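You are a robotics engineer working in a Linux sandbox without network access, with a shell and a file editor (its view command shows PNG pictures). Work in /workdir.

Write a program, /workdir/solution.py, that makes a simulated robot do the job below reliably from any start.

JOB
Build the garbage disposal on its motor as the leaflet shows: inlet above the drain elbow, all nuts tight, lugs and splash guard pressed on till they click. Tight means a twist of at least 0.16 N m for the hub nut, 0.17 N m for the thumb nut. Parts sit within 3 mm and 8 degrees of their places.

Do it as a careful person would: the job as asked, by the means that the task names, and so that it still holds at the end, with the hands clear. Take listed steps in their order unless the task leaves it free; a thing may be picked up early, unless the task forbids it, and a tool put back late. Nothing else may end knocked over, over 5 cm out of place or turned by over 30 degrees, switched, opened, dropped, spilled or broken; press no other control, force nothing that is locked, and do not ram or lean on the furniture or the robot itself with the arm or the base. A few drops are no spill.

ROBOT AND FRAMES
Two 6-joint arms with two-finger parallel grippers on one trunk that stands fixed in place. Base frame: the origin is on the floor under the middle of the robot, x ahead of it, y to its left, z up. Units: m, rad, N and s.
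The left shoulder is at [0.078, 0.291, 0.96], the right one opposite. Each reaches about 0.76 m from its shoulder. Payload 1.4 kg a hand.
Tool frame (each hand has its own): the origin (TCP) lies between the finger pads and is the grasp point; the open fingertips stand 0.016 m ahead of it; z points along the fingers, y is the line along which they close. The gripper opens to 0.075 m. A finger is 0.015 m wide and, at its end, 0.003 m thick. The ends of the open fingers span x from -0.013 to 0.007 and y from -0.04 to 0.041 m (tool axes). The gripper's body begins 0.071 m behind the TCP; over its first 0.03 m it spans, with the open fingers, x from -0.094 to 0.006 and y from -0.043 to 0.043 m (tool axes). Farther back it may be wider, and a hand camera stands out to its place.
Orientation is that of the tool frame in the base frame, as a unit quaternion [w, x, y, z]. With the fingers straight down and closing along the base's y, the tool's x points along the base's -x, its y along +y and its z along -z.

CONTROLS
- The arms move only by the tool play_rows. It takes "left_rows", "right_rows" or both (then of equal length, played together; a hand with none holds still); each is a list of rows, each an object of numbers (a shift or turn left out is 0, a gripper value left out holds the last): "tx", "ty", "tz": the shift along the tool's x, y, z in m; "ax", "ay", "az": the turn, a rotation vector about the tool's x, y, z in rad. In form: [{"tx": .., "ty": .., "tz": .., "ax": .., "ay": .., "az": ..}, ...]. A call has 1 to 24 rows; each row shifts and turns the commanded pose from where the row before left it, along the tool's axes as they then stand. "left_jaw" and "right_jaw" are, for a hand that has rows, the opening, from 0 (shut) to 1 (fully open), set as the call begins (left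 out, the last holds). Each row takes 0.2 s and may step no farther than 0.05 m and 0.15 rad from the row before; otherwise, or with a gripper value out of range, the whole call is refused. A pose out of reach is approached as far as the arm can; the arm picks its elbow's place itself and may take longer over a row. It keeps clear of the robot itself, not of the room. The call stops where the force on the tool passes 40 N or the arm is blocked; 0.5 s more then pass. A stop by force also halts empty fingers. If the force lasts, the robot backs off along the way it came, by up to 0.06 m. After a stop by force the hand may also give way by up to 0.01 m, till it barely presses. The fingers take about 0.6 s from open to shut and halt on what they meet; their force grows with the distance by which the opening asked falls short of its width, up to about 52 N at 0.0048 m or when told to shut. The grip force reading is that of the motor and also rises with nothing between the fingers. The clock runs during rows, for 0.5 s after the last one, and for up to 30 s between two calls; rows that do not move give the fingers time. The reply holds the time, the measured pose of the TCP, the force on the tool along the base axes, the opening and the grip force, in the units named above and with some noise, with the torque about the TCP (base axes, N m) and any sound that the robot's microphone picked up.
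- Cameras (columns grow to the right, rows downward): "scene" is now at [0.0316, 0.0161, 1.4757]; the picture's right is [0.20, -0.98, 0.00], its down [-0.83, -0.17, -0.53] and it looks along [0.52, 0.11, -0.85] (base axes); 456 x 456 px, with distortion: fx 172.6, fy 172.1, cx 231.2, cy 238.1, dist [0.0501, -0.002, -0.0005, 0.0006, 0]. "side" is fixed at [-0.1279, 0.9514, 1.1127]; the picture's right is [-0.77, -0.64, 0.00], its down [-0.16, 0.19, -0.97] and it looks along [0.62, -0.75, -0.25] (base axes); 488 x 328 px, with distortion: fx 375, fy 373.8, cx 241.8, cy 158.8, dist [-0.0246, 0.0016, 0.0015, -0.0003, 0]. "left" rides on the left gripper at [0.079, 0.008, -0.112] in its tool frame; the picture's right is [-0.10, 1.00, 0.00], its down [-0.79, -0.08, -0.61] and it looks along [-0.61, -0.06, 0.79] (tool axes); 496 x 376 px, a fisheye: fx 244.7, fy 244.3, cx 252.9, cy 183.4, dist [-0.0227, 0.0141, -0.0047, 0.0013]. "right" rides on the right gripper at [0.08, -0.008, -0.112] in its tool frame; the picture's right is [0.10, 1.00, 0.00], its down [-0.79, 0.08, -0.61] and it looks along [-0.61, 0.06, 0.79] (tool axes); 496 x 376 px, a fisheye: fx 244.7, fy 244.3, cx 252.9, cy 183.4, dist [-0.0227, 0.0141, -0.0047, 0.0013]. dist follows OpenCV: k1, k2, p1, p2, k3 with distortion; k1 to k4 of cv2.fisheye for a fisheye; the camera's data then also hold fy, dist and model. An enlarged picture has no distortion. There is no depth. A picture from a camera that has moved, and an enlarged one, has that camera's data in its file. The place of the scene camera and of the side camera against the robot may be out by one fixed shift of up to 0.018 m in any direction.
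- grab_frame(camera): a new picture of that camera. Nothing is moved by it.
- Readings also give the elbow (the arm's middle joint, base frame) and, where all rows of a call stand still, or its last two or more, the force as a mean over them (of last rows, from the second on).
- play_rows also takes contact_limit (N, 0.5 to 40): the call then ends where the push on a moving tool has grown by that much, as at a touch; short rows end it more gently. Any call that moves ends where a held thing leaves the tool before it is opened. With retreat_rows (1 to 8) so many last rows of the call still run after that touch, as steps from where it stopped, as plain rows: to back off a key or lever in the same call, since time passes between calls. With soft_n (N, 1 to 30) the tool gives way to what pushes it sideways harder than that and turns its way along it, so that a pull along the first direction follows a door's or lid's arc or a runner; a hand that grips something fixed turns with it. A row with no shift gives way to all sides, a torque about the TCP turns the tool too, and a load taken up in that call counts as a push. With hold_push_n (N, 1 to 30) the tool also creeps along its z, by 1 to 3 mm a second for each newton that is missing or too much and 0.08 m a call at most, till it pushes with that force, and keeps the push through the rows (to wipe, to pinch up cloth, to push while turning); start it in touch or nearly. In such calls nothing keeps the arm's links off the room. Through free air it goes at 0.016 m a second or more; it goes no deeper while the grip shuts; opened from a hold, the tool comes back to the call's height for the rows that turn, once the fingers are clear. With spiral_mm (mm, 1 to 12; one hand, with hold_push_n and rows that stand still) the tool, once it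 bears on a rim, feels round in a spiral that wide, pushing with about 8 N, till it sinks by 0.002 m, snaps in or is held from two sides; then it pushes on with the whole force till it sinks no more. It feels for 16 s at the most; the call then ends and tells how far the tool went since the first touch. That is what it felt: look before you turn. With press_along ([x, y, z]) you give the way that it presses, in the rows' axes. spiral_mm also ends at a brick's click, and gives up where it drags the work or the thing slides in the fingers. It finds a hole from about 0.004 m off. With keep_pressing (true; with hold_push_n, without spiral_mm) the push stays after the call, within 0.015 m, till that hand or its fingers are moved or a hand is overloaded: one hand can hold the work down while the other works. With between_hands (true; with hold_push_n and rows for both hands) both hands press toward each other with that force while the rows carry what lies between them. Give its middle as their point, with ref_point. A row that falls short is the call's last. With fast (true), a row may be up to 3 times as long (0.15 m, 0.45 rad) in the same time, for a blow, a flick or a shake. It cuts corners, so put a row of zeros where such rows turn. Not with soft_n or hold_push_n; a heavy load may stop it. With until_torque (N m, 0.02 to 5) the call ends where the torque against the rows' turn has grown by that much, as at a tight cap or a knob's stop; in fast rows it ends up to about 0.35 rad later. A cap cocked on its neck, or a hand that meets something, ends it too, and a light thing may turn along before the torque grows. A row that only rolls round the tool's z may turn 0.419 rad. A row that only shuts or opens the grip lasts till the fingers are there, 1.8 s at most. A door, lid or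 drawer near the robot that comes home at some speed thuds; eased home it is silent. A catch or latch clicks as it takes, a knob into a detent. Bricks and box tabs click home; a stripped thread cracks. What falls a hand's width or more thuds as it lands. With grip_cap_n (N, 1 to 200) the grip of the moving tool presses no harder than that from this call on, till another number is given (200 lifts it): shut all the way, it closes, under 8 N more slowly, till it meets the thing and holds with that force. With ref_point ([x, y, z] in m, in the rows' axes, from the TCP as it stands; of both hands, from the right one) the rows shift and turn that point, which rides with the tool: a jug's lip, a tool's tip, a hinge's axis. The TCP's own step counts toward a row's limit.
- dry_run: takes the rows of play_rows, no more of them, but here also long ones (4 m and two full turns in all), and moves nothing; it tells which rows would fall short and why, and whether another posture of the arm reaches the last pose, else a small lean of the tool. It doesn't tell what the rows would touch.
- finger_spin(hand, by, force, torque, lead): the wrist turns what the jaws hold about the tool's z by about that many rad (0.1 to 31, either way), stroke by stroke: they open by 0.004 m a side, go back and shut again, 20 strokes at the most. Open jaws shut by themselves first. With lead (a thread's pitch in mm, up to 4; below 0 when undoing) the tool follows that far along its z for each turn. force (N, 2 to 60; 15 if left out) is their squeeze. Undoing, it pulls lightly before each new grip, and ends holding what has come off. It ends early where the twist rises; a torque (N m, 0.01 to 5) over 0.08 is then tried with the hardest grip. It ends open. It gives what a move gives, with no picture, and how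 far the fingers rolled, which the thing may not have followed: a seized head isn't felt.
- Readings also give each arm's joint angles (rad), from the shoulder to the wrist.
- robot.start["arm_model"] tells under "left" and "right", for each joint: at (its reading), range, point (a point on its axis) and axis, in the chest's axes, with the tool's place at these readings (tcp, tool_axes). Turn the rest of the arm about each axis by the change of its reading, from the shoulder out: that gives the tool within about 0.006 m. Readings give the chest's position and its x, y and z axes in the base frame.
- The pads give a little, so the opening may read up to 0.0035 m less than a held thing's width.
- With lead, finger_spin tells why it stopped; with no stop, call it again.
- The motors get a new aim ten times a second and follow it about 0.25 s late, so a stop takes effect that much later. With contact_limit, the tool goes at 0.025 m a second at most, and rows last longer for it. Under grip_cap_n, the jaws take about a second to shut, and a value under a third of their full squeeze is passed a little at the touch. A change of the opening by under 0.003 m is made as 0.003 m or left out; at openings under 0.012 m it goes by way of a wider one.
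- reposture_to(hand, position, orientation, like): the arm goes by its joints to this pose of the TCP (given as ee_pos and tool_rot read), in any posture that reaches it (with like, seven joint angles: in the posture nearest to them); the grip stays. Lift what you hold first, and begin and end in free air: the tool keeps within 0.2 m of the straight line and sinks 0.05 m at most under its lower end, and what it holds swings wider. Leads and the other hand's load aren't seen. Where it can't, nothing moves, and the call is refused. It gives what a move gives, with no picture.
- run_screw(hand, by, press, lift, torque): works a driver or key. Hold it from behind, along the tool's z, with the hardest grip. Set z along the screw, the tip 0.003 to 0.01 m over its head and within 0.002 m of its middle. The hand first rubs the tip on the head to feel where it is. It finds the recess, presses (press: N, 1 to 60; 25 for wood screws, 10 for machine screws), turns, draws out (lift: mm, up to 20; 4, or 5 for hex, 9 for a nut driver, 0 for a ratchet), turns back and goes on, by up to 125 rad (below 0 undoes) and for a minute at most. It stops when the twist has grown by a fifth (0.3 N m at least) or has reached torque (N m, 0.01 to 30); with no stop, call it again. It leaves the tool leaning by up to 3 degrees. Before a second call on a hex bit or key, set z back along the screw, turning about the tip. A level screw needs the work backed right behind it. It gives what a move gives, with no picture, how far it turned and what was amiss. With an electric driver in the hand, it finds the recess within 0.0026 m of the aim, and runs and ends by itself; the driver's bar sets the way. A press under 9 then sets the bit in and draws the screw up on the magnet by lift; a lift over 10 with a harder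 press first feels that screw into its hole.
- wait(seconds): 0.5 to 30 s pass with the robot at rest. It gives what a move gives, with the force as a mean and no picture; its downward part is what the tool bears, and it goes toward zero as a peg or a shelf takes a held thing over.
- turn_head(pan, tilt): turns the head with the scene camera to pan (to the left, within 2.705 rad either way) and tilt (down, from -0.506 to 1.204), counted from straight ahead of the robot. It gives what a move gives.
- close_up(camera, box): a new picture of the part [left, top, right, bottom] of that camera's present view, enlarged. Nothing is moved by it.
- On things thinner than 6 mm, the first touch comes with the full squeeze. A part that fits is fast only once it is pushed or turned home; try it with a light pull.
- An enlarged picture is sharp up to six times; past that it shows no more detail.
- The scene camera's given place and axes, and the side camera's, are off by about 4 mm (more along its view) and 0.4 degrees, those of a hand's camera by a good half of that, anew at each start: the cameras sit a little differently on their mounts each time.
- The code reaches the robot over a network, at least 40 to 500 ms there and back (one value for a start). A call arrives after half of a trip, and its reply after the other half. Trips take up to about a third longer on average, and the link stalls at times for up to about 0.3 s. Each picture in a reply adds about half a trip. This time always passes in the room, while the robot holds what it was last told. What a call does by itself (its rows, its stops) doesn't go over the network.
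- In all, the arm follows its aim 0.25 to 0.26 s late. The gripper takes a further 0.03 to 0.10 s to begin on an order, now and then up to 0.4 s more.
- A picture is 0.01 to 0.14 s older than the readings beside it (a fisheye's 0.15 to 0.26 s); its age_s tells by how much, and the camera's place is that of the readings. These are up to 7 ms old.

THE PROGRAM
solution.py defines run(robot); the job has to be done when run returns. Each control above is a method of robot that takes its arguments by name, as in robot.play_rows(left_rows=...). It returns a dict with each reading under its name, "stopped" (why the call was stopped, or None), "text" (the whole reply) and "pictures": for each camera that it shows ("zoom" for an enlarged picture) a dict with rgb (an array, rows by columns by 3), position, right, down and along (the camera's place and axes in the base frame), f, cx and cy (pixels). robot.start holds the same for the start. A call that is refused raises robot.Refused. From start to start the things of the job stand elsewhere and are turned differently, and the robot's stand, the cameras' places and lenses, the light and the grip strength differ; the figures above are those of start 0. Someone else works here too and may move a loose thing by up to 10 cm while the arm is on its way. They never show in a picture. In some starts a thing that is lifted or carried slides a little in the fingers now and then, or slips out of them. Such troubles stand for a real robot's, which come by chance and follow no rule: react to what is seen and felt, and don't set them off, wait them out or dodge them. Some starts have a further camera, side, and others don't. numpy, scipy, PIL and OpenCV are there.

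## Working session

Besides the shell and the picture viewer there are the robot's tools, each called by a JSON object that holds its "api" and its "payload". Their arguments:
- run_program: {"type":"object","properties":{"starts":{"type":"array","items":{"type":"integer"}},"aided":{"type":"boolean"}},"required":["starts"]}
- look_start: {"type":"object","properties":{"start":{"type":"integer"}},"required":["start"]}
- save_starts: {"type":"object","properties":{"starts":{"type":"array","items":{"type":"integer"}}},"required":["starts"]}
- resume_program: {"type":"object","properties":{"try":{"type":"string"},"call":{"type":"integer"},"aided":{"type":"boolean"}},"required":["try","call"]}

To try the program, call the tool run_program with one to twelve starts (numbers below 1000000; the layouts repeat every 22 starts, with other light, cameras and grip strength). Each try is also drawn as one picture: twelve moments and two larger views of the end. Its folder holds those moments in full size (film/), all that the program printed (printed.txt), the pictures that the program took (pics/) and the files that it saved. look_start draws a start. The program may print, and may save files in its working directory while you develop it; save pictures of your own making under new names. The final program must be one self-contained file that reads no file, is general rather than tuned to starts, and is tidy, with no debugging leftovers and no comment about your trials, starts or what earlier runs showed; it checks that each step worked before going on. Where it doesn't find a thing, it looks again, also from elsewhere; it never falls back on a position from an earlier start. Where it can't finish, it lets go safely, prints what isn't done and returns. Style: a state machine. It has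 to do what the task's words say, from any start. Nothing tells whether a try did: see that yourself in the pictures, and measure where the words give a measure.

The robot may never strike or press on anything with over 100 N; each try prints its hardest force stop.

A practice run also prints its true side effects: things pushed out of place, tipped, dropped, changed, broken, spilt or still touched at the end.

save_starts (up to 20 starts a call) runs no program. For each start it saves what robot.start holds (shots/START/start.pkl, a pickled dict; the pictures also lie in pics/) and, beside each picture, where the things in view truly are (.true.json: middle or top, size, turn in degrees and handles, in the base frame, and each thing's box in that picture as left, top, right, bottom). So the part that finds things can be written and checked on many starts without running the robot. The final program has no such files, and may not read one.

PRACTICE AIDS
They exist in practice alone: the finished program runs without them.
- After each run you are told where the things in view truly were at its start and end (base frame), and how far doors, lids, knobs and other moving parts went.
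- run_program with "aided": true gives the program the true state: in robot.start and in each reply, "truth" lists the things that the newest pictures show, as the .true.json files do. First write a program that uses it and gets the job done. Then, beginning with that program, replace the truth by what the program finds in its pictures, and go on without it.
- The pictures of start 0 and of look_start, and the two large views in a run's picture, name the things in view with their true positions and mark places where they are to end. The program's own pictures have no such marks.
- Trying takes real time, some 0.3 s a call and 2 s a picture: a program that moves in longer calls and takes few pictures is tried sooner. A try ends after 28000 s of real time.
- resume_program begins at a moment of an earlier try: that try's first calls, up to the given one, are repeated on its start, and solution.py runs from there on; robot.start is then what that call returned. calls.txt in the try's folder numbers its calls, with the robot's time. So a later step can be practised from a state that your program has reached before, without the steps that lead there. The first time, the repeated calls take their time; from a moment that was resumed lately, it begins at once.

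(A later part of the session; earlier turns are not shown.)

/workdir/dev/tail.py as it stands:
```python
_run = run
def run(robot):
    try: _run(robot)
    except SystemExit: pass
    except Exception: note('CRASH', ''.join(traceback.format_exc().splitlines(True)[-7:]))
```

```bash
cd /workdir; ls; wc -l src/*.py; cat build.sh; cat /tmp/ed.py; cat dev/cfg.json
```

```text
build.sh
dev
lg.sh
m.sh
pics
res.sh
runs
sb.sh
shots
solution.py
spy.sh
src
start0
view
   191 src/a_geom.py
   201 src/b_shapes.py
   287 src/c_vision.py
   120 src/d_kin.py
   182 src/e_arm.py
   428 src/f_plan.py
   248 src/g_survey.py
   298 src/h_skills.py
   552 src/i_job.py
  2507 total
#!/bin/bash
# build.sh dev [extra files] | final
cd /workdir
if [ "$1" = final ]; then cat src/*.py | grep -v '#DBG' > solution.py; else shift; cat src/*.py dev/harness.py "$@" dev/tail.py > solution.py; fi
python3 -m pyflakes solution.py 2>/dev/null | grep -v 'imported but unused'; python3 -c "compile(open('solution.py').read(),'s','exec')"
def sub(f,a,b,n=1):
    f='/workdir/'+f;s=open(f).read(); assert s.count(a)>=1,(f,a); assert n==0 or s.count(a)==n,(f,a,s.count(a)); open(f,'w').write(s.replace(a,b))
def between(f,a,b,new):
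    f='/workdir/'+f;s=open(f).read(); assert s.count(a)==1,(f,a,s.count(a)); i=s.index(a); j=s.index(b,i+1) if b else len(s); open(f,'w').write(s[:i]+new+s[j:])
{"keep":1}
```

```bash
cd /workdir; cat src/a_geom.py src/b_shapes.py
```

```text
"""Builds the garbage disposal on its motor, in the order of the leaflet."""
import contextlib
import copy
import functools
import itertools

import cv2
import numpy as np
from scipy.spatial.transform import Rotation

cv2.setNumThreads(1)
MM = 0.001
DEG = np.pi / 180
UP = np.array([0.0, 0.0, 1.0])
FINGERS_DOWN = np.diag([-1.0, 1.0, -1.0])
TABLE_Z = 0.74


# ---------------------------------------------------------------- poses

def rot(axis, angle):
    c, s = np.cos(angle), np.sin(angle)
    i, j = (axis + 1) % 3, (axis + 2) % 3
    R = np.eye(3)
    R[i, i], R[i, j], R[j, i], R[j, j] = c, -s, s, c
    return R


def rot_exp(v):
    return cv2.Rodrigues(np.asarray(v, float))[0]


def rot_log(R):
    return Rotation.from_matrix(R).as_rotvec()


def pose(p=(0, 0, 0), R=None):
    T = np.eye(4)
    T[:3, 3] = p
    if R is not None:
        T[:3, :3] = R
    return T


def flat(x, y, z=TABLE_Z, yaw=0.0):
    return pose((x, y, z), rot(2, yaw))


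def inv(T):
    return pose(-T[:3, :3].T @ T[:3, 3], T[:3, :3].T)


def apply(T, X):
    return np.asarray(X, float) @ T[:3, :3].T + T[:3, 3]


def nudge(T, d):
    """T shifted by d[:3] and turned about its own origin by d[3:], both in the outer axes."""
    return pose(T[:3, 3] + d[:3], rot_exp(d[3:]) @ T[:3, :3])


def apart(A, B):
    """The nudge that takes B to A."""
    return np.r_[A[:3, 3] - B[:3, 3], rot_log(A[:3, :3] @ B[:3, :3].T)]


def shifted(T, d):
    return pose(T[:3, 3] + d, T[:3, :3])


def raised(T, height):
    return shifted(T, height * UP)


def blend(A, B, share):
    return nudge(A, share * apart(B, A))


def level(T, z=None):
    """T set upright, at the height z if one is given."""
    return flat(T[0, 3], T[1, 3], T[2, 3] if z is None else z, yaw_of(T))


def yaw_of(T):
    return np.arctan2(T[1, 0] - T[0, 1], T[0, 0] + T[1, 1])


def lean_of(T):
    return np.arccos(np.clip(T[2, 2], -1, 1))


def wrap(a, period=2 * np.pi):
    return (a + period / 2) % period - period / 2


def heading(a):
    return np.array([np.cos(a), np.sin(a), 0.0])


def bearing(v):
    return np.arctan2(v[1], v[0])


def skew(v):
    return np.array([[0, -v[2], v[1]], [v[2], 0, -v[0]], [-v[1], v[0], 0]])


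def norm(v, axis=-1):
    return np.linalg.norm(v, axis=axis)


def spread(shift, turn):
    """Covariance of a nudge, from its deviations in mm and degrees (one number or three each)."""
    return np.diag(np.r_[np.broadcast_to(shift, 3) * MM, np.broadcast_to(turn, 3) * DEG] ** 2)


def carried(cov, source, target):
    """The covariance of a nudge about the point source, as one about the point target."""
    A = np.eye(6)
    A[:3, 3:] = -skew(target - source)
    return A @ cov @ A.T


# ---------------------------------------------------------------- meshes

class Mesh:
    """A solid made of sheets of quads. A sheet is a grid [ring, corner, xyz] in mm, closed round the rings."""

    def __init__(self, *sheets):
        quads, ends, normals = [], [], []
        for G in sheets:
            G = G * MM
            H = np.roll(G, -1, axis=1)
            Q = np.stack([G[:-1], H[:-1], H[1:], G[1:]], axis=2)
            N = np.cross(Q[:, :, 2] - Q[:, :, 0], Q[:, :, 3] - Q[:, :, 1])
            N /= norm(N)[..., None] + 1e-18
            quads.append(np.concatenate([Q, N[:, :, None]], axis=2).reshape(-1, 5, 3))
            closed = np.allclose(G[0], G[-1])
            below = np.concatenate([N[-1:] if closed else -N[:1], N])
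            above = np.concatenate([N, -N[-1:]])
            rings = slice(0, len(G) - closed)
            ends += [np.stack([G, H], axis=2)[rings], np.stack([G[:-1], G[1:]], axis=2)]
            normals += [np.stack([below, above], axis=2)[rings], np.stack([np.roll(N, 1, axis=1), N], axis=2)]
        quads = np.concatenate(quads)
        self.quads, self.quad_normals = quads[:, :4], quads[:, 4]
        self.ends = np.concatenate([e.reshape(-1, 2, 3) for e in ends])
        self.normals = np.concatenate([n.reshape(-1, 2, 3) for n in normals])
        self.crease = (self.normals[:, 0] * self.normals[:, 1]).sum(1) < np.cos(28 * DEG)
        corners = self.quads.reshape(-1, 3)
        self.middle = np.array([0, 0, (corners[:, 2].min() + corners[:, 2].max()) / 2])
        self.radius = norm(corners - self.middle).max()


def joined(solids):
    """One mesh from (mesh, pose) pairs."""
    whole = copy.copy(solids[0][0])
    for name in ('quads', 'ends'):
        setattr(whole, name, np.concatenate([apply(T, getattr(m, name)) for m, T in solids]))
    for name in ('quad_normals', 'normals'):
        setattr(whole, name, np.concatenate([getattr(m, name) @ T[:3, :3].T for m, T in solids]))
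    whole.crease = np.concatenate([m.crease for m, T in solids])
    return whole


def lathe(profile, n=48, at=(0, 0, 0), shape=1.0, phase=0.0):
    """A sheet turned about z from (radius, height) points that run up the outside."""
    r, z = np.array(profile, float).T
    a = phase + np.arange(n) * 2 * np.pi / n
    r = r[:, None] * (shape * np.ones(n))
    return np.stack([r * np.cos(a), r * np.sin(a), z[:, None] * np.ones(n)], axis=2) + at


def block(x0, x1, y0, y1, z0, z1):
    ring = np.array([[x1, y0], [x1, y1], [x0, y1], [x0, y0]], float)
    mid = np.tile(ring.mean(0), (4, 1))
    return np.stack([np.c_[xy, np.full(4, z)] for xy, z in ((mid, z0), (ring, z0), (ring, z1), (mid, z1))])


def turned(sheet, degrees, axis=2):
    return sheet @ rot(axis, degrees * DEG).T


def tube(path, radius, n=16):
    """A pipe along (x, z) points in the plane y = 0."""
    path = np.array(path, float)
    t = np.gradient(path, axis=0)
    t /= norm(t)[:, None]
    a = np.arange(n) * 2 * np.pi / n
    c, s = radius * np.cos(a), radius * np.sin(a)
    G = np.stack([path[:, :1] + t[:, 1:] * c, np.tile(s, (len(path), 1)), path[:, 1:] - t[:, :1] * c], axis=2)
    return np.concatenate([G, np.tile(G[-1].mean(0), (1, n, 1))])


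# ---------------------------------------------------------------- the shapes of the parts (mm, standing on z = 0)

STUD_RADIUS = 94.0
STUD_ANGLES = (60, 180, 300)
PIN_RADIUS = 33.0
BEND = np.arange(0, 91, 15) * DEG
ELBOW = tube([(55, 106), (78, 106), *zip(83 + 21 * np.sin(BEND), 85 + 21 * np.cos(BEND)), (104, 80), (104, 48)], 17.8)
INLET = turned(lathe([(7.5, 40), (7.5, 75), (9.75, 75), (9.75, 81.6), (0, 81.6)], 20), 90, 1) + [0, 0, 41]
PIPES = {'motor': Mesh(ELBOW), 'hopper': Mesh(INLET)}


def ring_profile(inner, outer, height, chamfer):
    return [(inner, 0), (outer - chamfer, 0), (outer, chamfer), (outer, height - chamfer),
            (outer - chamfer, height), (inner, height), (inner, 0)]


def motor_mesh():
    ear = [(0, 129), (11, 129), (11, 140), (9, 140), (9, 149), (2.8, 149), (2.8, 164.4), (2.2, 165), (0, 165)]
    return Mesh(lathe([(63, 2), (63, 112), (68, 112), (68, 140), (55.9, 140), (55.9, 127), (0, 127)], 64),
                lathe([(6, 127), (6, 151), (5, 152), (4, 152), (4, 161), (3, 162), (0, 162)], 20),
                *[turned(lathe(ear, 20, (STUD_RADIUS, 0, 0)), a) for a in STUD_ANGLES],
                *[turned(block(62, 91, -10.4, 10.4, 129, 139.8), a) for a in STUD_ANGLES],
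                ELBOW)


def turntable_mesh():
    pin = [(3, 4), (3, 13.2), (2.2, 14), (0, 14)]
    return Mesh(lathe([(49.5, 0), (50, 0.5), (50, 3.5), (49.5, 4), (13, 4), (13, 15), (12, 16), (6.4, 16), (6.4, 0)]),
                *[lathe(pin, 16, (k * PIN_RADIUS, 0, 0)) for k in (1, -1)],
                *[turned(lathe([(2.35, 4.2), (0, 4.2)], 12, (0, 41, 0)), a + 20 * k)
                  for a in (0, 180) for k in range(-2, 3)])


def hopper_mesh():
    wall = [(68, 0), (68, 5.8), (59.7, 5.8), (59.7, 26.5), (43.7, 58.2), (49, 58.2), (49, 62), (43.5, 62),
            (43.5, 84), (40, 84), (40, 62), (52, 20)]
    eye = [(3.65, 0), (12, 0), (12, 6), (3.65, 6), (3.65, 0)]
    return Mesh(lathe(wall), INLET,
                *[turned(lathe(eye, 24, (STUD_RADIUS, 0, 0)), a) for a in STUD_ANGLES],
                *[turned(block(62, 88, -10, 10, 0, 5.8), a) for a in STUD_ANGLES])


def thumb_nut_mesh():
    knob = [(8.5, 15), (12.5, 15), (12.5, 27), (11.5, 28), (3.4, 28), (3.4, 15)]
    return Mesh(lathe(knob, 48, shape=np.tile([1, 1, 0.92, 0.92], 12)), lathe([(0, 0), (8.5, 0), (8.5, 15)], 24))


MESHES = {
    'motor': motor_mesh(),
    'seal': Mesh(lathe(ring_profile(6.4, 14, 10, 1), 32)),
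    'turntable': turntable_mesh(),
    'lug': Mesh(lathe([(3.4, 0), (6.5, 0), (6.5, 11), (3.4, 11), (3.4, 0)], 24),
                block(4.5, 13, -4.5, 4.5, 0.2, 10.6), block(-13, -4.5, -4.5, 4.5, 0.2, 10.6)),
    'hub nut': Mesh(lathe([(4.3, 0), (13, 0), (13, 12), (12, 13), (4.3, 13), (4.3, 0)], 6)),
    'grind ring': Mesh(lathe([(51.4, 0), (55.3, 0), (55.3, 30.8), (54.1, 32), (51.4, 32), (51.4, 0)], 64)),
    'gasket': Mesh(lathe(ring_profile(56, 67, 9, 1), 64)),
    'hopper': hopper_mesh(),
    'thumb nut': thumb_nut_mesh(),
    'mounting ring': Mesh(lathe(ring_profile(44.3, 58, 4.2, 0.5), 64),
                          *[turned(block(55.8, 62.4, -12, 12, 0.5, 16), a) for a in (0, 120, 240)]),
    'splash guard': Mesh(lathe([(48.7, 0), (50, 1.3), (50, 18), (48, 20), (38, 20), (36, 18), (36, 3), (10.6, 2)])),
    'stopper': Mesh(lathe([(0, 0.3), (35, 0.3), (35, 8), (34, 9), (0, 9)]),
                    lathe([(5.8, 9), (5.8, 18.5), (11, 18.5), (11, 28), (9, 30), (0, 30)], 32)),
    'leaflet': Mesh(turned(block(0, 1, -210, 210, 0, 300), 30, 1) + [0, 0, 3]),
}

# A finger, from its base to its tip: z, then x of the back and the front, then y of the inner and the outer face.
FINGER = np.array([[-63, -62, 7.3, 3.9, 23.1], [-51.3, -62, 7.2, 3.2, 23.1], [-45.8, -62, 7.2, 2.8, 20.8],
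                   [-34.3, -45.4, 7.1, 2.1, 16.1], [-12.9, -27.1, 7.0, 0.8, 7.3], [13.9, -5.0, 6.9, 0.0, 2.6]])
PALM = Mesh(block(-94, 6, -43, 43, -101, -64))


def fingers_mesh(gap):
    z, back, front, inner, outer = FINGER.T
    corners = [(front, inner, z), (front, outer, z), (back, outer, z), (back, inner - (front - back) / 160, z)]
    G = np.array(corners).transpose(2, 0, 1) + [0, gap / MM / 2 if gap > 0.5 * MM else -1.1, 0]
    G = np.concatenate([G, np.tile(G[-1].mean(0), (1, 4, 1))])
    return Mesh(G, (G * [1, -1, 1])[:, ::-1])


# ---------------------------------------------------------------- how the parts are handled

def tool_axes(yaw, tilt=0.0):
    """Fingers down, closing on a level line; their back faces the heading yaw, and the tips lean that way by tilt."""
    return rot(2, yaw) @ rot(1, -tilt) @ FINGERS_DOWN


class Grip:
    """A pose T of the TCP in a part's frame, with the pads round the point at (mm) and the tips at the height floor.
    They have to rise by over to be clear of the part."""

    def __init__(self, at, yaw, tilt, floor, depth, width, over=0):
        R = tool_axes(yaw, tilt)
        pad = R @ [1 - 0.18 * depth, 0, 16 - 0.5 * depth]
        lowest = min((R @ [x, 0, 16])[2] for x in (-5, 7))
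        self.T = pose(np.array([at[0] - pad[0], at[1] - pad[1], floor - lowest]) * MM, R)
        self.tilt, self.width, self.floor, self.over = tilt, width * MM, floor * MM, over * MM
        self.blame = 0.0


def grips(floor, depth, width, radius=0.0, every=15, first=0):
    """Grips across a part's middle or, with a radius, on its wall."""
    return [Grip(radius * heading(a), a + turn, tilt * DEG, floor, depth, width)
            for a in np.arange(first, 360, every) * DEG
            for turn in ((np.pi / 2, -np.pi / 2) if radius else (0,))
            for tilt in (-12, 0, 8, 15, 22, 30, 38, 44, 50)]


def round_about(radius, *tube_sizes):
    return [(*(radius * heading(a * DEG))[:2], *tube_sizes) for a in STUD_ANGLES]


class Kind:
    """A sort of part. Its bulk is upright tubes (x, y, inner and outer radius, bottom, top; mm), and it looks the
    same after a turn by period (0: after any turn)."""

    def __init__(self, name, period, tubes, holds=(), squeeze=200.0):
        self.name, self.mesh, self.period = name, MESHES[name], period * DEG
        self.grips, self.squeeze = holds, squeeze
        self.tubes = np.array(tubes, float) * MM
        self.radius = (norm(self.tubes[:, :2]) + self.tubes[:, 3]).max()
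        self.height, self.foot = self.tubes[:, 5].max(), self.tubes[0, 3]
        for grip in holds:
            grip.over = self.height - grip.floor
        around = np.array([heading(a) for a in np.arange(0, 360, 20) * DEG])
        self.points = np.concatenate([around * t[3] + (t[0], t[1], z) for t in self.tubes for z in t[4:]])


KINDS = {k.name: k for k in (
    Kind('motor', 360, [(0, 0, 0, 68, 0, 127), (0, 0, 56, 68, 127, 140), (0, 0, 0, 6, 127, 162),
                        (80, 0, 0, 18, 88, 124), (104, 0, 0, 18, 48, 120), *round_about(75, 0, 11, 129, 140),
                        *round_about(STUD_RADIUS, 0, 11, 129, 149), *round_about(STUD_RADIUS, 0, 3, 149, 165)]),
    Kind('seal', 0, [(0, 0, 6, 14, 0, 10)], grips(2.5, 7, 28), squeeze=5.0),
    Kind('turntable', 180, [(0, 0, 6, 50, 0, 4), (0, 0, 6, 13, 4, 16), (33, 0, 0, 3, 4, 14), (-33, 0, 0, 3, 4, 14)],
         grips(6.5, 9, 26)),
    Kind('lug', 180, [(x, 0, 0, r, 0, 11) for x, r in ((0, 6.5), (9, 5), (-9, 5))],
         grips(2.5, 8, 13, every=180) + grips(2.5, 8, 26, every=180, first=90)),
    Kind('hub nut', 60, [(0, 0, 0, 13, 0, 13)], grips(4, 12, 23, every=60, first=30)),
    Kind('grind ring', 0, [(0, 0, 51, 55.5, 0, 32)], grips(19, 13, 4, 53.4)),
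    Kind('gasket', 0, [(0, 0, 56, 67, 0, 9)], grips(3, 6, 11, 61.5), squeeze=25.0),
    Kind('hopper', 360, [(0, 0, 0, 68, 0, 6), (0, 0, 0, 60, 6, 34), (0, 0, 0, 53, 34, 48), (0, 0, 40, 49, 48, 62),
                         (0, 0, 40, 43.5, 62, 84), (72, 0, 0, 11, 31, 51), *round_about(75, 0, 10, 0, 6),
                         *round_about(STUD_RADIUS, 0, 12, 0, 6)], grips(68, 16, 3.5, 41.75)),
    Kind('thumb nut', 30, [(0, 0, 0, 8.5, 0, 15), (0, 0, 0, 12.5, 15, 28)], grips(15, 14, 24.5)),
    Kind('mounting ring', 120, [(0, 0, 44, 58, 0, 4.2)]
         + [(*(rot(2, a * DEG) @ (59, y, 0))[:2], 0, 5, 0, 16) for a in (0, 120, 240) for y in (-8, 0, 8)],
         grips(6, 10, 6.6, 59.1, every=120)),
    Kind('splash guard', 0, [(0, 0, 36, 50, 0, 20), (0, 0, 10, 36, 0, 3)], grips(7, 12, 14, 43), squeeze=30.0),
    Kind('stopper', 0, [(0, 0, 0, 35, 0, 9), (0, 0, 0, 11, 9, 30)], grips(16, 13, 22)),
    Kind('leaflet', 360, [(40 + 0.58 * z, y, 0, 45, 0, z + 53) for z in range(0, 265, 53) for y in range(-175, 176, 50)]),
)}
TOW_GRIPS = {
    'motor': [Grip(88 * heading(a * DEG), a * DEG + np.pi, tilt * DEG, 126, 14, 21, 39)
              for a in STUD_ANGLES for tilt in (10, 20, 30, 38)]
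    + [Grip(STUD_RADIUS * heading(a * DEG), (a + b) * DEG + np.pi, tilt * DEG, 141, 8, 18, 24)
       for a in STUD_ANGLES for b in (-65, -45, -25, 25, 45, 65) for tilt in (20, 32, 44)],
    'hopper': [Grip(STUD_RADIUS * heading(a * DEG), (a + b) * DEG + np.pi, tilt * DEG, 1, 5, 24, 10)
               for a in STUD_ANGLES for b in range(-60, 61, 20) for tilt in (30, 38, 44, 50)]}


class Thing:
    """A thing in the room with its pose T. Once it is fitted on another one, it moves with that."""

    def __init__(self, name, T):
        self.name, self.on, self.local = name, None, T
        self.squash, self.sureness, self.stuck = 1.0, 0.0, False

    @property
    def T(self):
        return self.on.T @ self.local if self.on else self.local

    @T.setter
    def T(self, T):
        self.local = inv(self.on.T) @ T if self.on else T

    def fit_on(self, carrier):
        T = self.T
        self.on = carrier
        self.T = T

    @property
    def at(self):
        return self.T[:3, 3]

    @property
    def kind(self):
        return KINDS[self.name]

    @property
    def loose(self):
        return bool(self.kind.grips) and not self.on

    @property
    def mesh(self):
        return self.kind.mesh if self.squash == 1 else joined([(self.kind.mesh, np.diag([1, self.squash, 1, 1]))])

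    @property
    def solid(self):
        return self.kind.mesh, self.T
```

```bash
cd /workdir; cat src/c_vision.py src/d_kin.py
```

```text
# ---------------------------------------------------------------- pictures

class View:
    """An undistorted picture and the pose T of its camera (x right, y down, z along)."""

    def __init__(self, rgb, T, f, cx, cy):
        self.rgb, self.T, self.f, self.c = rgb, T, f, np.array([cx, cy], float)
        self.log = np.log(rgb.astype(np.float32) + 14)
        self.cache = {}

    def project(self, X):
        P = apply(inv(self.T), X)
        return self.f * P[..., :2] / np.maximum(P[..., 2:], 1e-3) + self.c

    def rays(self, uv):
        d = (np.asarray(uv, float) - self.c) / self.f
        return np.concatenate([d, np.ones(d.shape[:-1] + (1,))], axis=-1) @ self.T[:3, :3].T

    def on_plane(self, uv, z):
        d = self.rays(uv)
        return self.T[:3, 3] + d * ((z - self.T[2, 3]) / d[..., 2:])

    def scale_at(self, X):
        """Pixels to the metre at a point."""
        return self.f / max(apply(inv(self.T), X)[2], 0.02)

    def inside(self, uv, margin=3):
        h, w = self.rgb.shape[:2]
        return (uv >= margin).all(-1) & (uv[..., 0] < w - margin) & (uv[..., 1] < h - margin)

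    def smooth(self, blur):
        """The blurred log picture, and the grain of its edge response at each pixel."""
        if blur not in self.cache:
            img = cv2.GaussianBlur(self.log, (0, 0), blur)
            step = max(1, int(round(blur)))
            response = sharp_steps(img[::3, ::step])
            level = img.mean(2)
            bins = np.clip((level - 2.6) / 0.3, 0, 9)
            sampled = bins[::3, ::step][:, 4:-4].astype(int)
            centres = [b for b in range(10) if (sampled == b).sum() > 150]
            grain = [np.percentile(response[sampled == b], 40) for b in centres]
            grain = np.interp(bins, np.array(centres) + 0.5, grain).astype(np.float32)
            self.cache[blur] = img, np.maximum(grain, 0.002)
        return self.cache[blur]


def camera_pose(picture):
    axes = np.array([picture['right'], picture['down'], picture['along']], float).T
    u, _, v = np.linalg.svd(axes)
    return pose(picture['position'], u @ v)


def lens_pixels(picture, P):
    """Pixels of points given in the camera's frame, through the lens of a whole picture."""
    r = np.hypot(P[..., 0], P[..., 1]) + 1e-9
    k = picture.get('dist', np.zeros(5))
    if picture.get('model') == 'fisheye':
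        t = np.arctan2(r, P[..., 2])
        g = t * (1 + k[0] * t ** 2 + k[1] * t ** 4 + k[2] * t ** 6 + k[3] * t ** 8) / r
        a, b = P[..., 0] * g, P[..., 1] * g
    else:
        z = np.maximum(P[..., 2], 1e-3)
        x, y = P[..., 0] / z, P[..., 1] / z
        s = np.minimum(x * x + y * y, 6)
        g = 1 + k[0] * s + k[1] * s * s
        a = x * g + 2 * k[2] * x * y + k[3] * (s + 2 * x * x)
        b = y * g + 2 * k[3] * x * y + k[2] * (s + 2 * y * y)
    return np.stack([picture['f'] * a + picture['cx'], picture.get('fy', picture['f']) * b + picture['cy']], -1)


def box_round(picture, P, radius):
    """The square of a whole picture that holds a ball at P in the camera's frame."""
    across = np.cross(P, [0, 1, 0]) / np.hypot(P[0], P[2])
    down = np.cross(P, across) / norm(P)
    uv = lens_pixels(picture, P + radius * np.array([across, -across, down, -down]))
    size = np.array(picture['rgb'].shape[1::-1])
    half = np.clip(np.ptp(uv, axis=0).max() / 2, size.max() / 12, size.min() / 2)
    middle = np.clip((uv.max(0) + uv.min(0)) / 2, half, size - half)
    return [float(x) for x in (*(middle - half), *(middle + half))]


def straightened(picture, f=300.0, size=(560, 440)):
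    """The pinhole picture, with its focal length and middle, of a whole picture with a lens."""
    c = (np.array(size) - 1) / 2
    P = np.dstack([(np.dstack(np.meshgrid(*map(np.arange, size))) - c) / f, np.ones(size[::-1])])
    at = lens_pixels(picture, P).astype(np.float32)
    return cv2.remap(picture['rgb'], at, None, cv2.INTER_CUBIC, borderMode=cv2.BORDER_REPLICATE), f, c[0], c[1]


def sharp_steps(lines):
    """Strength of sharp steps along lines [line, place, colour]; soft shadow edges give none."""
    g = lines[:, 2:] - lines[:, :-2]
    ridge = g[:, 3:-3] - 0.5 * (g[:, :-6] + g[:, 6:])
    agree = np.where(ridge * g[:, 3:-3] > 0, np.minimum(np.abs(ridge), np.abs(g[:, 3:-3])), 0)
    return np.sqrt((agree ** 2).mean(2))


# ---------------------------------------------------------------- fitting meshes to pictures

def hidden(view, X, solids):
    """Which points lie behind a face of one of the (mesh, pose) pairs."""
    eye = view.T[:3, 3]
    uv = view.project(X).astype(np.float32)
    result = np.zeros(len(X), bool)
    for mesh, T in solids:
        local_eye = apply(inv(T), eye)
        front = ((local_eye - mesh.quads[:, 0]) * mesh.quad_normals).sum(1) > 0
        Q, N = mesh.quads[front], mesh.quad_normals[front]
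        corners = view.project(apply(T, Q)).astype(np.float32)
        lo, hi = corners.min(1), corners.max(1)
        i, j = np.nonzero((uv[:, :1] >= lo[:, 0]) & (uv[:, :1] <= hi[:, 0])
                          & (uv[:, 1:] >= lo[:, 1]) & (uv[:, 1:] <= hi[:, 1]))
        side = np.roll(corners, -1, axis=1)[j] - corners[j]
        to = uv[i, None] - corners[j]
        within = (side[..., 0] * to[..., 1] - side[..., 1] * to[..., 0] <= 1e-4).all(1)
        depth = ((Q[j, 0] - apply(inv(T), X[i])) * N[j]).sum(1)
        result[i[within & (depth > 0.12 * MM)]] = True
    return result


def outline(view, mesh, T, others=(), count=500):
    """Points on the mesh's visible edges (its own frame), their directions, and where they lie on which edge."""
    eye = apply(inv(T), view.T[:3, 3])
    facing = ((eye - mesh.ends[:, :1]) * mesh.normals).sum(2) > 0
    edges = np.flatnonzero((facing[:, 0] != facing[:, 1]) | (mesh.crease & facing.any(1)))
    uv = view.project(apply(T, mesh.ends[edges]))
    length = norm(uv[:, 1] - uv[:, 0]) * view.inside(uv.mean(1), -60)
    total = np.cumsum(length)
    at = np.arange(0.5, total[-1], max(total[-1] / (1.6 * count), 2.0))
    k = np.searchsorted(total, at)
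    part = 1 - (total[k] - at) / length[k]
    ends = mesh.ends[edges[k]]
    along = ends[:, 1] - ends[:, 0]
    X = ends[:, 0] + part[:, None] * along
    world = apply(T, X)
    keep = view.inside(view.project(world)) & ~hidden(view, world, [(mesh, T), *others])
    return X[keep], (along / norm(along)[:, None])[keep], edges[k][keep], part[keep]


def edge_normals(view, T, X, along):
    uv = view.project(apply(T, X))
    t = view.project(apply(T, X + 1e-4 * along)) - uv
    t /= norm(t)[:, None] + 1e-12
    return uv, np.c_[-t[:, 1], t[:, 0]]


def edge_jacobian(view, T, X, normal):
    """How far, in pixels along its normal, each point moves under a nudge of T."""
    world = apply(T, X)
    P = apply(inv(view.T), world)
    g = np.c_[normal, -(normal * P[:, :2]).sum(1) / P[:, 2]] * (view.f / P[:, 2:])
    g = g @ view.T[:3, :3].T
    return np.c_[g, np.cross(world - T[:3, 3], g)]


def edge_evidence(view, uv, normal, reach, blur):
    """For each point, how surely (0 to 1) a sharp edge crosses its normal at each step, and exactly where."""
    img, grain = view.smooth(blur)
    step = max(1.0, blur)
    n = int(np.ceil(reach / step))
    t = np.arange(-n - 5, n + 6) * step
    tangent = np.c_[normal[:, 1], -normal[:, 0]]
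    lines = 0
    for s in (-2 * step, 0, 2 * step):
        at = ((uv + s * tangent)[:, None] + t[:, None] * normal[:, None]).astype(np.float32)
        lines = lines + cv2.remap(img, at, None, cv2.INTER_LINEAR, borderMode=cv2.BORDER_REPLICATE) / 3
    s = sharp_steps(lines)
    floor = cv2.remap(grain, uv[:, None].astype(np.float32), None, cv2.INTER_NEAREST,
                      borderMode=cv2.BORDER_REPLICATE) * 3.5 + 0.008
    left, mid, right = s[:, :-2], s[:, 1:-1], s[:, 2:]
    peak = (mid > left) & (mid >= right)
    offset = np.where(peak, 0.5 * (left - right) / np.minimum(left - 2 * mid + right, -1e-9), 0)
    ratio = (mid / floor) ** 3
    return peak * ratio / (1 + ratio), t[5:-5] + offset * step


def match(evidence, place, shift, width):
    """Each point's likely edge offset near its shift, and the trust in it."""
    w = evidence * np.exp(-0.5 * ((place - shift[:, None]) / width) ** 2)
    total = w.sum(1)
    return (w * place).sum(1) / (total + 1e-9), total / (total + 0.15)


def edge_map(view, shrink):
    """Sharp edges of the shrunken picture, one layer for each of eight directions."""
    key = ('map', shrink)
    if key not in view.cache:
        img = cv2.GaussianBlur(view.log, (0, 0), 1.1)
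        img = img - 0.9 * cv2.GaussianBlur(img, (0, 0), 3.0)
        gx, gy = (cv2.Sobel(img, cv2.CV_32F, *d, scale=0.25) for d in ((1, 0), (0, 1)))
        xx, yy, xy = (cv2.blur((g * h).mean(2), (3, 3)) for g, h in ((gx, gx), (gy, gy), (gx, gy)))
        power = np.hypot(xx - yy, 2 * xy)
        strength = power / (power + (3.0 * view.smooth(1.0)[1] + 0.008) ** 2)
        angle = 0.5 * np.arctan2(2 * xy, xx - yy)
        size = (view.rgb.shape[1] // shrink, view.rgb.shape[0] // shrink)
        layers = []
        for k in range(8):
            layer = (strength * np.cos(angle - k * np.pi / 8) ** 12).astype(np.float32)
            layer = cv2.dilate(layer, np.ones((shrink | 1, shrink | 1), np.uint8))
            layer = cv2.resize(layer[:size[1] * shrink, :size[0] * shrink], size, interpolation=cv2.INTER_AREA)
            layers.append(layer - 0.7 * cv2.blur(layer, (13, 13)))
        view.cache[key] = np.array(layers)
    return view.cache[key]


def sweep(view, mesh, T, others, reach, shrink, best=2):
    """Slides the mesh's outline over the picture; gives the best (score, pixel shift) pairs."""
    X, along = outline(view, mesh, T, others, 160)[:2]
    if len(X) < 20:
        return []
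    uv, normal = edge_normals(view, T, X, along)
    n = int(np.ceil(reach / shrink)) + 1
    layers = np.pad(edge_map(view, shrink), ((0, 0), (n, n + 1), (n, n + 1)))
    windows = np.lib.stride_tricks.sliding_window_view(layers, (2 * n + 1, 2 * n + 1), axis=(1, 2))
    k = np.round(np.arctan2(normal[:, 1], normal[:, 0]) * 8 / np.pi).astype(int) % 8
    u, v = ((uv + 0.5) // shrink).astype(int).T
    score = windows[k, v, u].mean(0)
    peaks = np.argwhere(score >= cv2.dilate(score, np.ones((5, 5), np.uint8)))
    peaks = peaks[np.argsort(-score[tuple(peaks.T)])[:best]]
    return [(score[tuple(p)], (p[::-1] - n) * float(shrink)) for p in peaks]


class Fit:
    """A mesh's pose T, its covariance, and the share of its outline that the picture bears out."""

    def __init__(self, T, cov, score, points):
        self.T, self.cov, self.score, self.points = T, cov, score, points


def refine(view, mesh, T, prior, cov, others=(), widths=(6, 3, 1.5)):
    """Draws the mesh's edges onto those of the picture, held loosely to a prior pose."""
    stiff = np.linalg.inv(cov)
    for width in widths:
        X, along = outline(view, mesh, T, others, 250 if width > 2 else 500)[:2]
        if len(X) < 20:
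            return Fit(T, cov, 0.0, 0)
        uv, normal = edge_normals(view, T, X, along)
        J = edge_jacobian(view, T, X, normal)
        evidence, place = edge_evidence(view, uv, normal, 3.5 * width, 1.5 if width > 4 else 1.0)
        away = apart(T, prior)
        d = np.zeros(6)
        for w in width * np.array([1, 1, 0.8, 0.8, 0.65, 0.65, 0.55, 0.55]):
            target, trust = match(evidence, place, J @ d, w)
            weight = trust * min(1.0, 60 / len(X)) / (0.5 * w) ** 2
            H = J.T @ (weight[:, None] * J) + stiff
            d = np.linalg.solve(H, J.T @ (weight * target) - stiff @ away)
        T = nudge(T, d)
    near = evidence * np.exp(-0.5 * ((place - (J @ d)[:, None]) / 1.2) ** 2)
    return Fit(T, np.linalg.inv(H), near.max(1).mean(), len(X))


def locate(view, mesh, prior, cov, others=(), yaws=(0.0,), tries=3):
    """Finds a mesh in a picture, within about three deviations of the prior pose."""
    middle = apply(prior, mesh.middle)
    scale = view.scale_at(middle)
    ray = middle - view.T[:3, 3]
    ray /= norm(ray)
    lever = np.c_[np.eye(3), -skew(middle - prior[:3, 3])]
    P = apply(inv(view.T), middle)
    A = np.c_[np.eye(2), -P[:2] / P[2]] * scale @ view.T[:3, :3].T @ lever
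    S = A @ cov @ A.T
    gain = cov @ A.T @ np.linalg.inv(S + np.eye(2))
    reach = min(3 * np.sqrt(np.linalg.eigvalsh(S)[1]) + 4, 260)
    shrink = int(np.clip(max(mesh.radius * scale / 45, reach / 45), 2, 5))
    rest = cov - gain @ A @ cov
    depth = ray @ lever @ rest @ lever.T @ ray
    depth_step = 1.5 * shrink / (mesh.radius * scale) * P[2]
    steps = min(int(2.5 * np.sqrt(depth) / depth_step + 0.3), 3)
    found = []
    for yaw in yaws:
        start = prior @ flat(0, 0, 0, yaw)
        for k in range(-steps, steps + 1):
            push = rest @ lever.T @ ray / (depth + 1e-14) * k * depth_step
            for score, shift in sweep(view, mesh, nudge(start, push), others, reach, shrink):
                cost = 0.002 * shift @ np.linalg.solve(S + 9 * np.eye(2), shift)
                found.append((score - cost, start, push + gain @ shift))
    found.sort(key=lambda c: -c[0])
    best = Fit(prior, cov, 0.0, 0)
    for score, start, d in found[:tries]:
        if score < 0.6 * found[0][0]:
            break
        fit = refine(view, mesh, nudge(start, d), start, cov, others, (2.0 * shrink, 1.0 * shrink, 1.5))
        if fit.score > best.score:
            best = fit
    return best


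# ---------------------------------------------------------------- arm geometry

SIDES = {'left': 1, 'right': -1}
UPPER_ARM, FOREARM = np.array([0, 0, 0.264]), np.array([0.245, 0, 0.06])
WRIST, HAND = np.array([0, 0, -0.074]), np.array([-0.044, 0, -0.1663])
LIMITS = np.array([[-2.5, 2.5], [-1.53, 2.05], [-1.53, 1.48], [-3.1, -0.035], [-1.53, 1.53], [-2.05, 2.05]])


def arm_base(side):
    return np.array([0.06, 0.3 * side, 0.96])


def chain(a, side):
    """A point on each joint's axis, the axes, and the pose of the TCP."""
    points, axes, p, R = [], [], arm_base(side), np.eye(3)
    for angle, axis, link in zip(a, (2, 1, 1, 1, 0, 2), ((0.02, 0, 0), UPPER_ARM, FOREARM, WRIST, (0, 0, 0), HAND)):
        points.append(p)
        axes.append(R[:, axis])
        R = R @ rot(axis, angle)
        p = p + R @ link
    return np.array(points), np.array(axes), pose(p, R @ FINGERS_DOWN)


def solve_arm(T, side):
    """Joint angles for a pose of the TCP, and the reach in m that is left to spare (below 0: out of reach)."""
    R = T[:3, :3] @ FINGERS_DOWN
    knuckle = T[:3, 3] - R @ HAND - arm_base(side)
    swing = np.arctan2(knuckle[1], knuckle[0])
    M = rot(2, -swing) @ R
    pitch = np.arctan2(M[0, 2], M[2, 2])
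    r = np.hypot(*knuckle[:2]) - 0.02 - WRIST[2] * np.sin(pitch)
    z = knuckle[2] - WRIST[2] * np.cos(pitch)
    upper, fore, span = norm(UPPER_ARM), norm(FOREARM), np.hypot(r, z)
    bend = np.arccos(np.clip((span ** 2 - upper ** 2 - fore ** 2) / (2 * upper * fore), -1, 1))
    shoulder = np.arctan2(r, z) - np.arctan2(fore * np.sin(bend), upper + fore * np.cos(bend))
    elbow = bend - np.arctan2(FOREARM[0], FOREARM[2])
    a = np.array([swing, shoulder, elbow, pitch - shoulder - elbow, -np.arcsin(np.clip(M[1, 2], -1, 1)),
                  np.arctan2(M[1, 0], M[1, 1])])
    room = np.minimum(a - LIMITS[:, 0], LIMITS[:, 1] - a).min()
    return a, min(upper + fore - span, 0.2 * room)


def bent(a, least):
    """The posture a, with its elbow bent by at least so much."""
    more = max(least - a[2] - np.arctan2(FOREARM[0], FOREARM[2]), 0)
    return a + more * np.array([0, -0.5, 1, -0.5, 0, 0])


def within_reach(T, side):
    """T, or a pose near it that neither stretches the arm nor brings a joint to its end."""
    a = np.clip(bent(solve_arm(T, side)[0], 0.15), LIMITS[:, 0] + 0.008, LIMITS[:, 1] - 0.008)
    return chain(a, side)[2]


def joint_loads(a):
    """Rough gravity torques (N m) on the six joints."""
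    upper, fore, hand = a[1], a[1] + a[2], a[1] + a[2] + a[3]
    wrist = -1.5 * np.sin(hand)
    elbow = wrist + 4.6 * np.cos(fore) + 1.1 * np.sin(fore)
    return np.array([0, elbow + 8.1 * np.sin(upper), elbow, wrist, -0.65 * np.sin(a[4]) * np.cos(hand), 0])


class Calibration:
    """Maps what an arm reads to where its hand truly is; learnt from the views of the hand's camera.

    The errors are: joint offsets, a nudge of the base, a nudge of the tool, and the give of the joints under load."""

    PRIOR = np.r_[np.array([0.7, 0.7, 1, 3.5, 2.5, 2.5]) * DEG, [25 * MM] * 2, 8 * MM, [0.6 * DEG] * 3,
                  [1.5 * MM] * 3, [0.4 * DEG] * 3, np.array([0, 0.1, 0.1, 0.6, 1, 0]) * DEG + 1e-9]
    PLAY = spread(1.5, 0.35)

    def __init__(self, side, first):
        self.side, self.errors = side, np.zeros(24)
        self.sightings = [(solve_arm(first, side)[0], first, spread((12, 12, 8), 6))]
        self.base = self.tool = np.eye(4)
        self.update()

    def bend(self, a):
        return self.errors[:6] + self.errors[18:] * joint_loads(a)

    def true_pose(self, a):
        return self.base @ chain(a + self.bend(a), self.side)[2] @ self.tool

    def angles(self, T):
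        """The angles to be read with the hand truly at T, and the reach left to spare."""
        a, spare = solve_arm(inv(self.base) @ T @ inv(self.tool), self.side)
        a = a - self.bend(a - self.bend(a))
        return a, min(spare, 0.2 * np.minimum(a - LIMITS[:, 0], LIMITS[:, 1] - a).min())

    def slopes(self, a):
        points, axes, T = chain(a + self.bend(a), self.side)
        joints = np.r_[np.cross(axes, T[:3, 3] - points).T, axes.T]
        base = np.eye(6)
        base[:3, 3:] = -skew(T[:3, 3] - arm_base(self.side))
        return np.c_[joints, base, np.kron(np.eye(2), T[:3, :3]), joints * joint_loads(a)]

    def doubt(self, a):
        """Covariance of the hand's true pose."""
        J = self.slopes(a)
        return J @ self.cov @ J.T + self.PLAY

    def learn(self, a, T, cov):
        self.sightings.append((a, T, cov + self.PLAY))
        self.update()

    def update(self):
        for round_ in range(3):
            H, g = np.diag(self.PRIOR ** -2), -self.errors / self.PRIOR ** 2
            for a, T, cov in self.sightings:
                miss, J, W = apart(T, self.true_pose(a)), self.slopes(a), np.linalg.inv(cov)
                if round_:
                    W = W / (1 + miss @ W @ miss / 20)
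                H, g = H + J.T @ W @ J, g + J.T @ W @ miss
            self.cov = np.linalg.inv(H)
            self.errors = self.errors + self.cov @ g
            centre = pose(arm_base(self.side))
            self.base = nudge(centre, self.errors[6:12]) @ inv(centre)
            self.tool = nudge(np.eye(4), self.errors[12:18])
```

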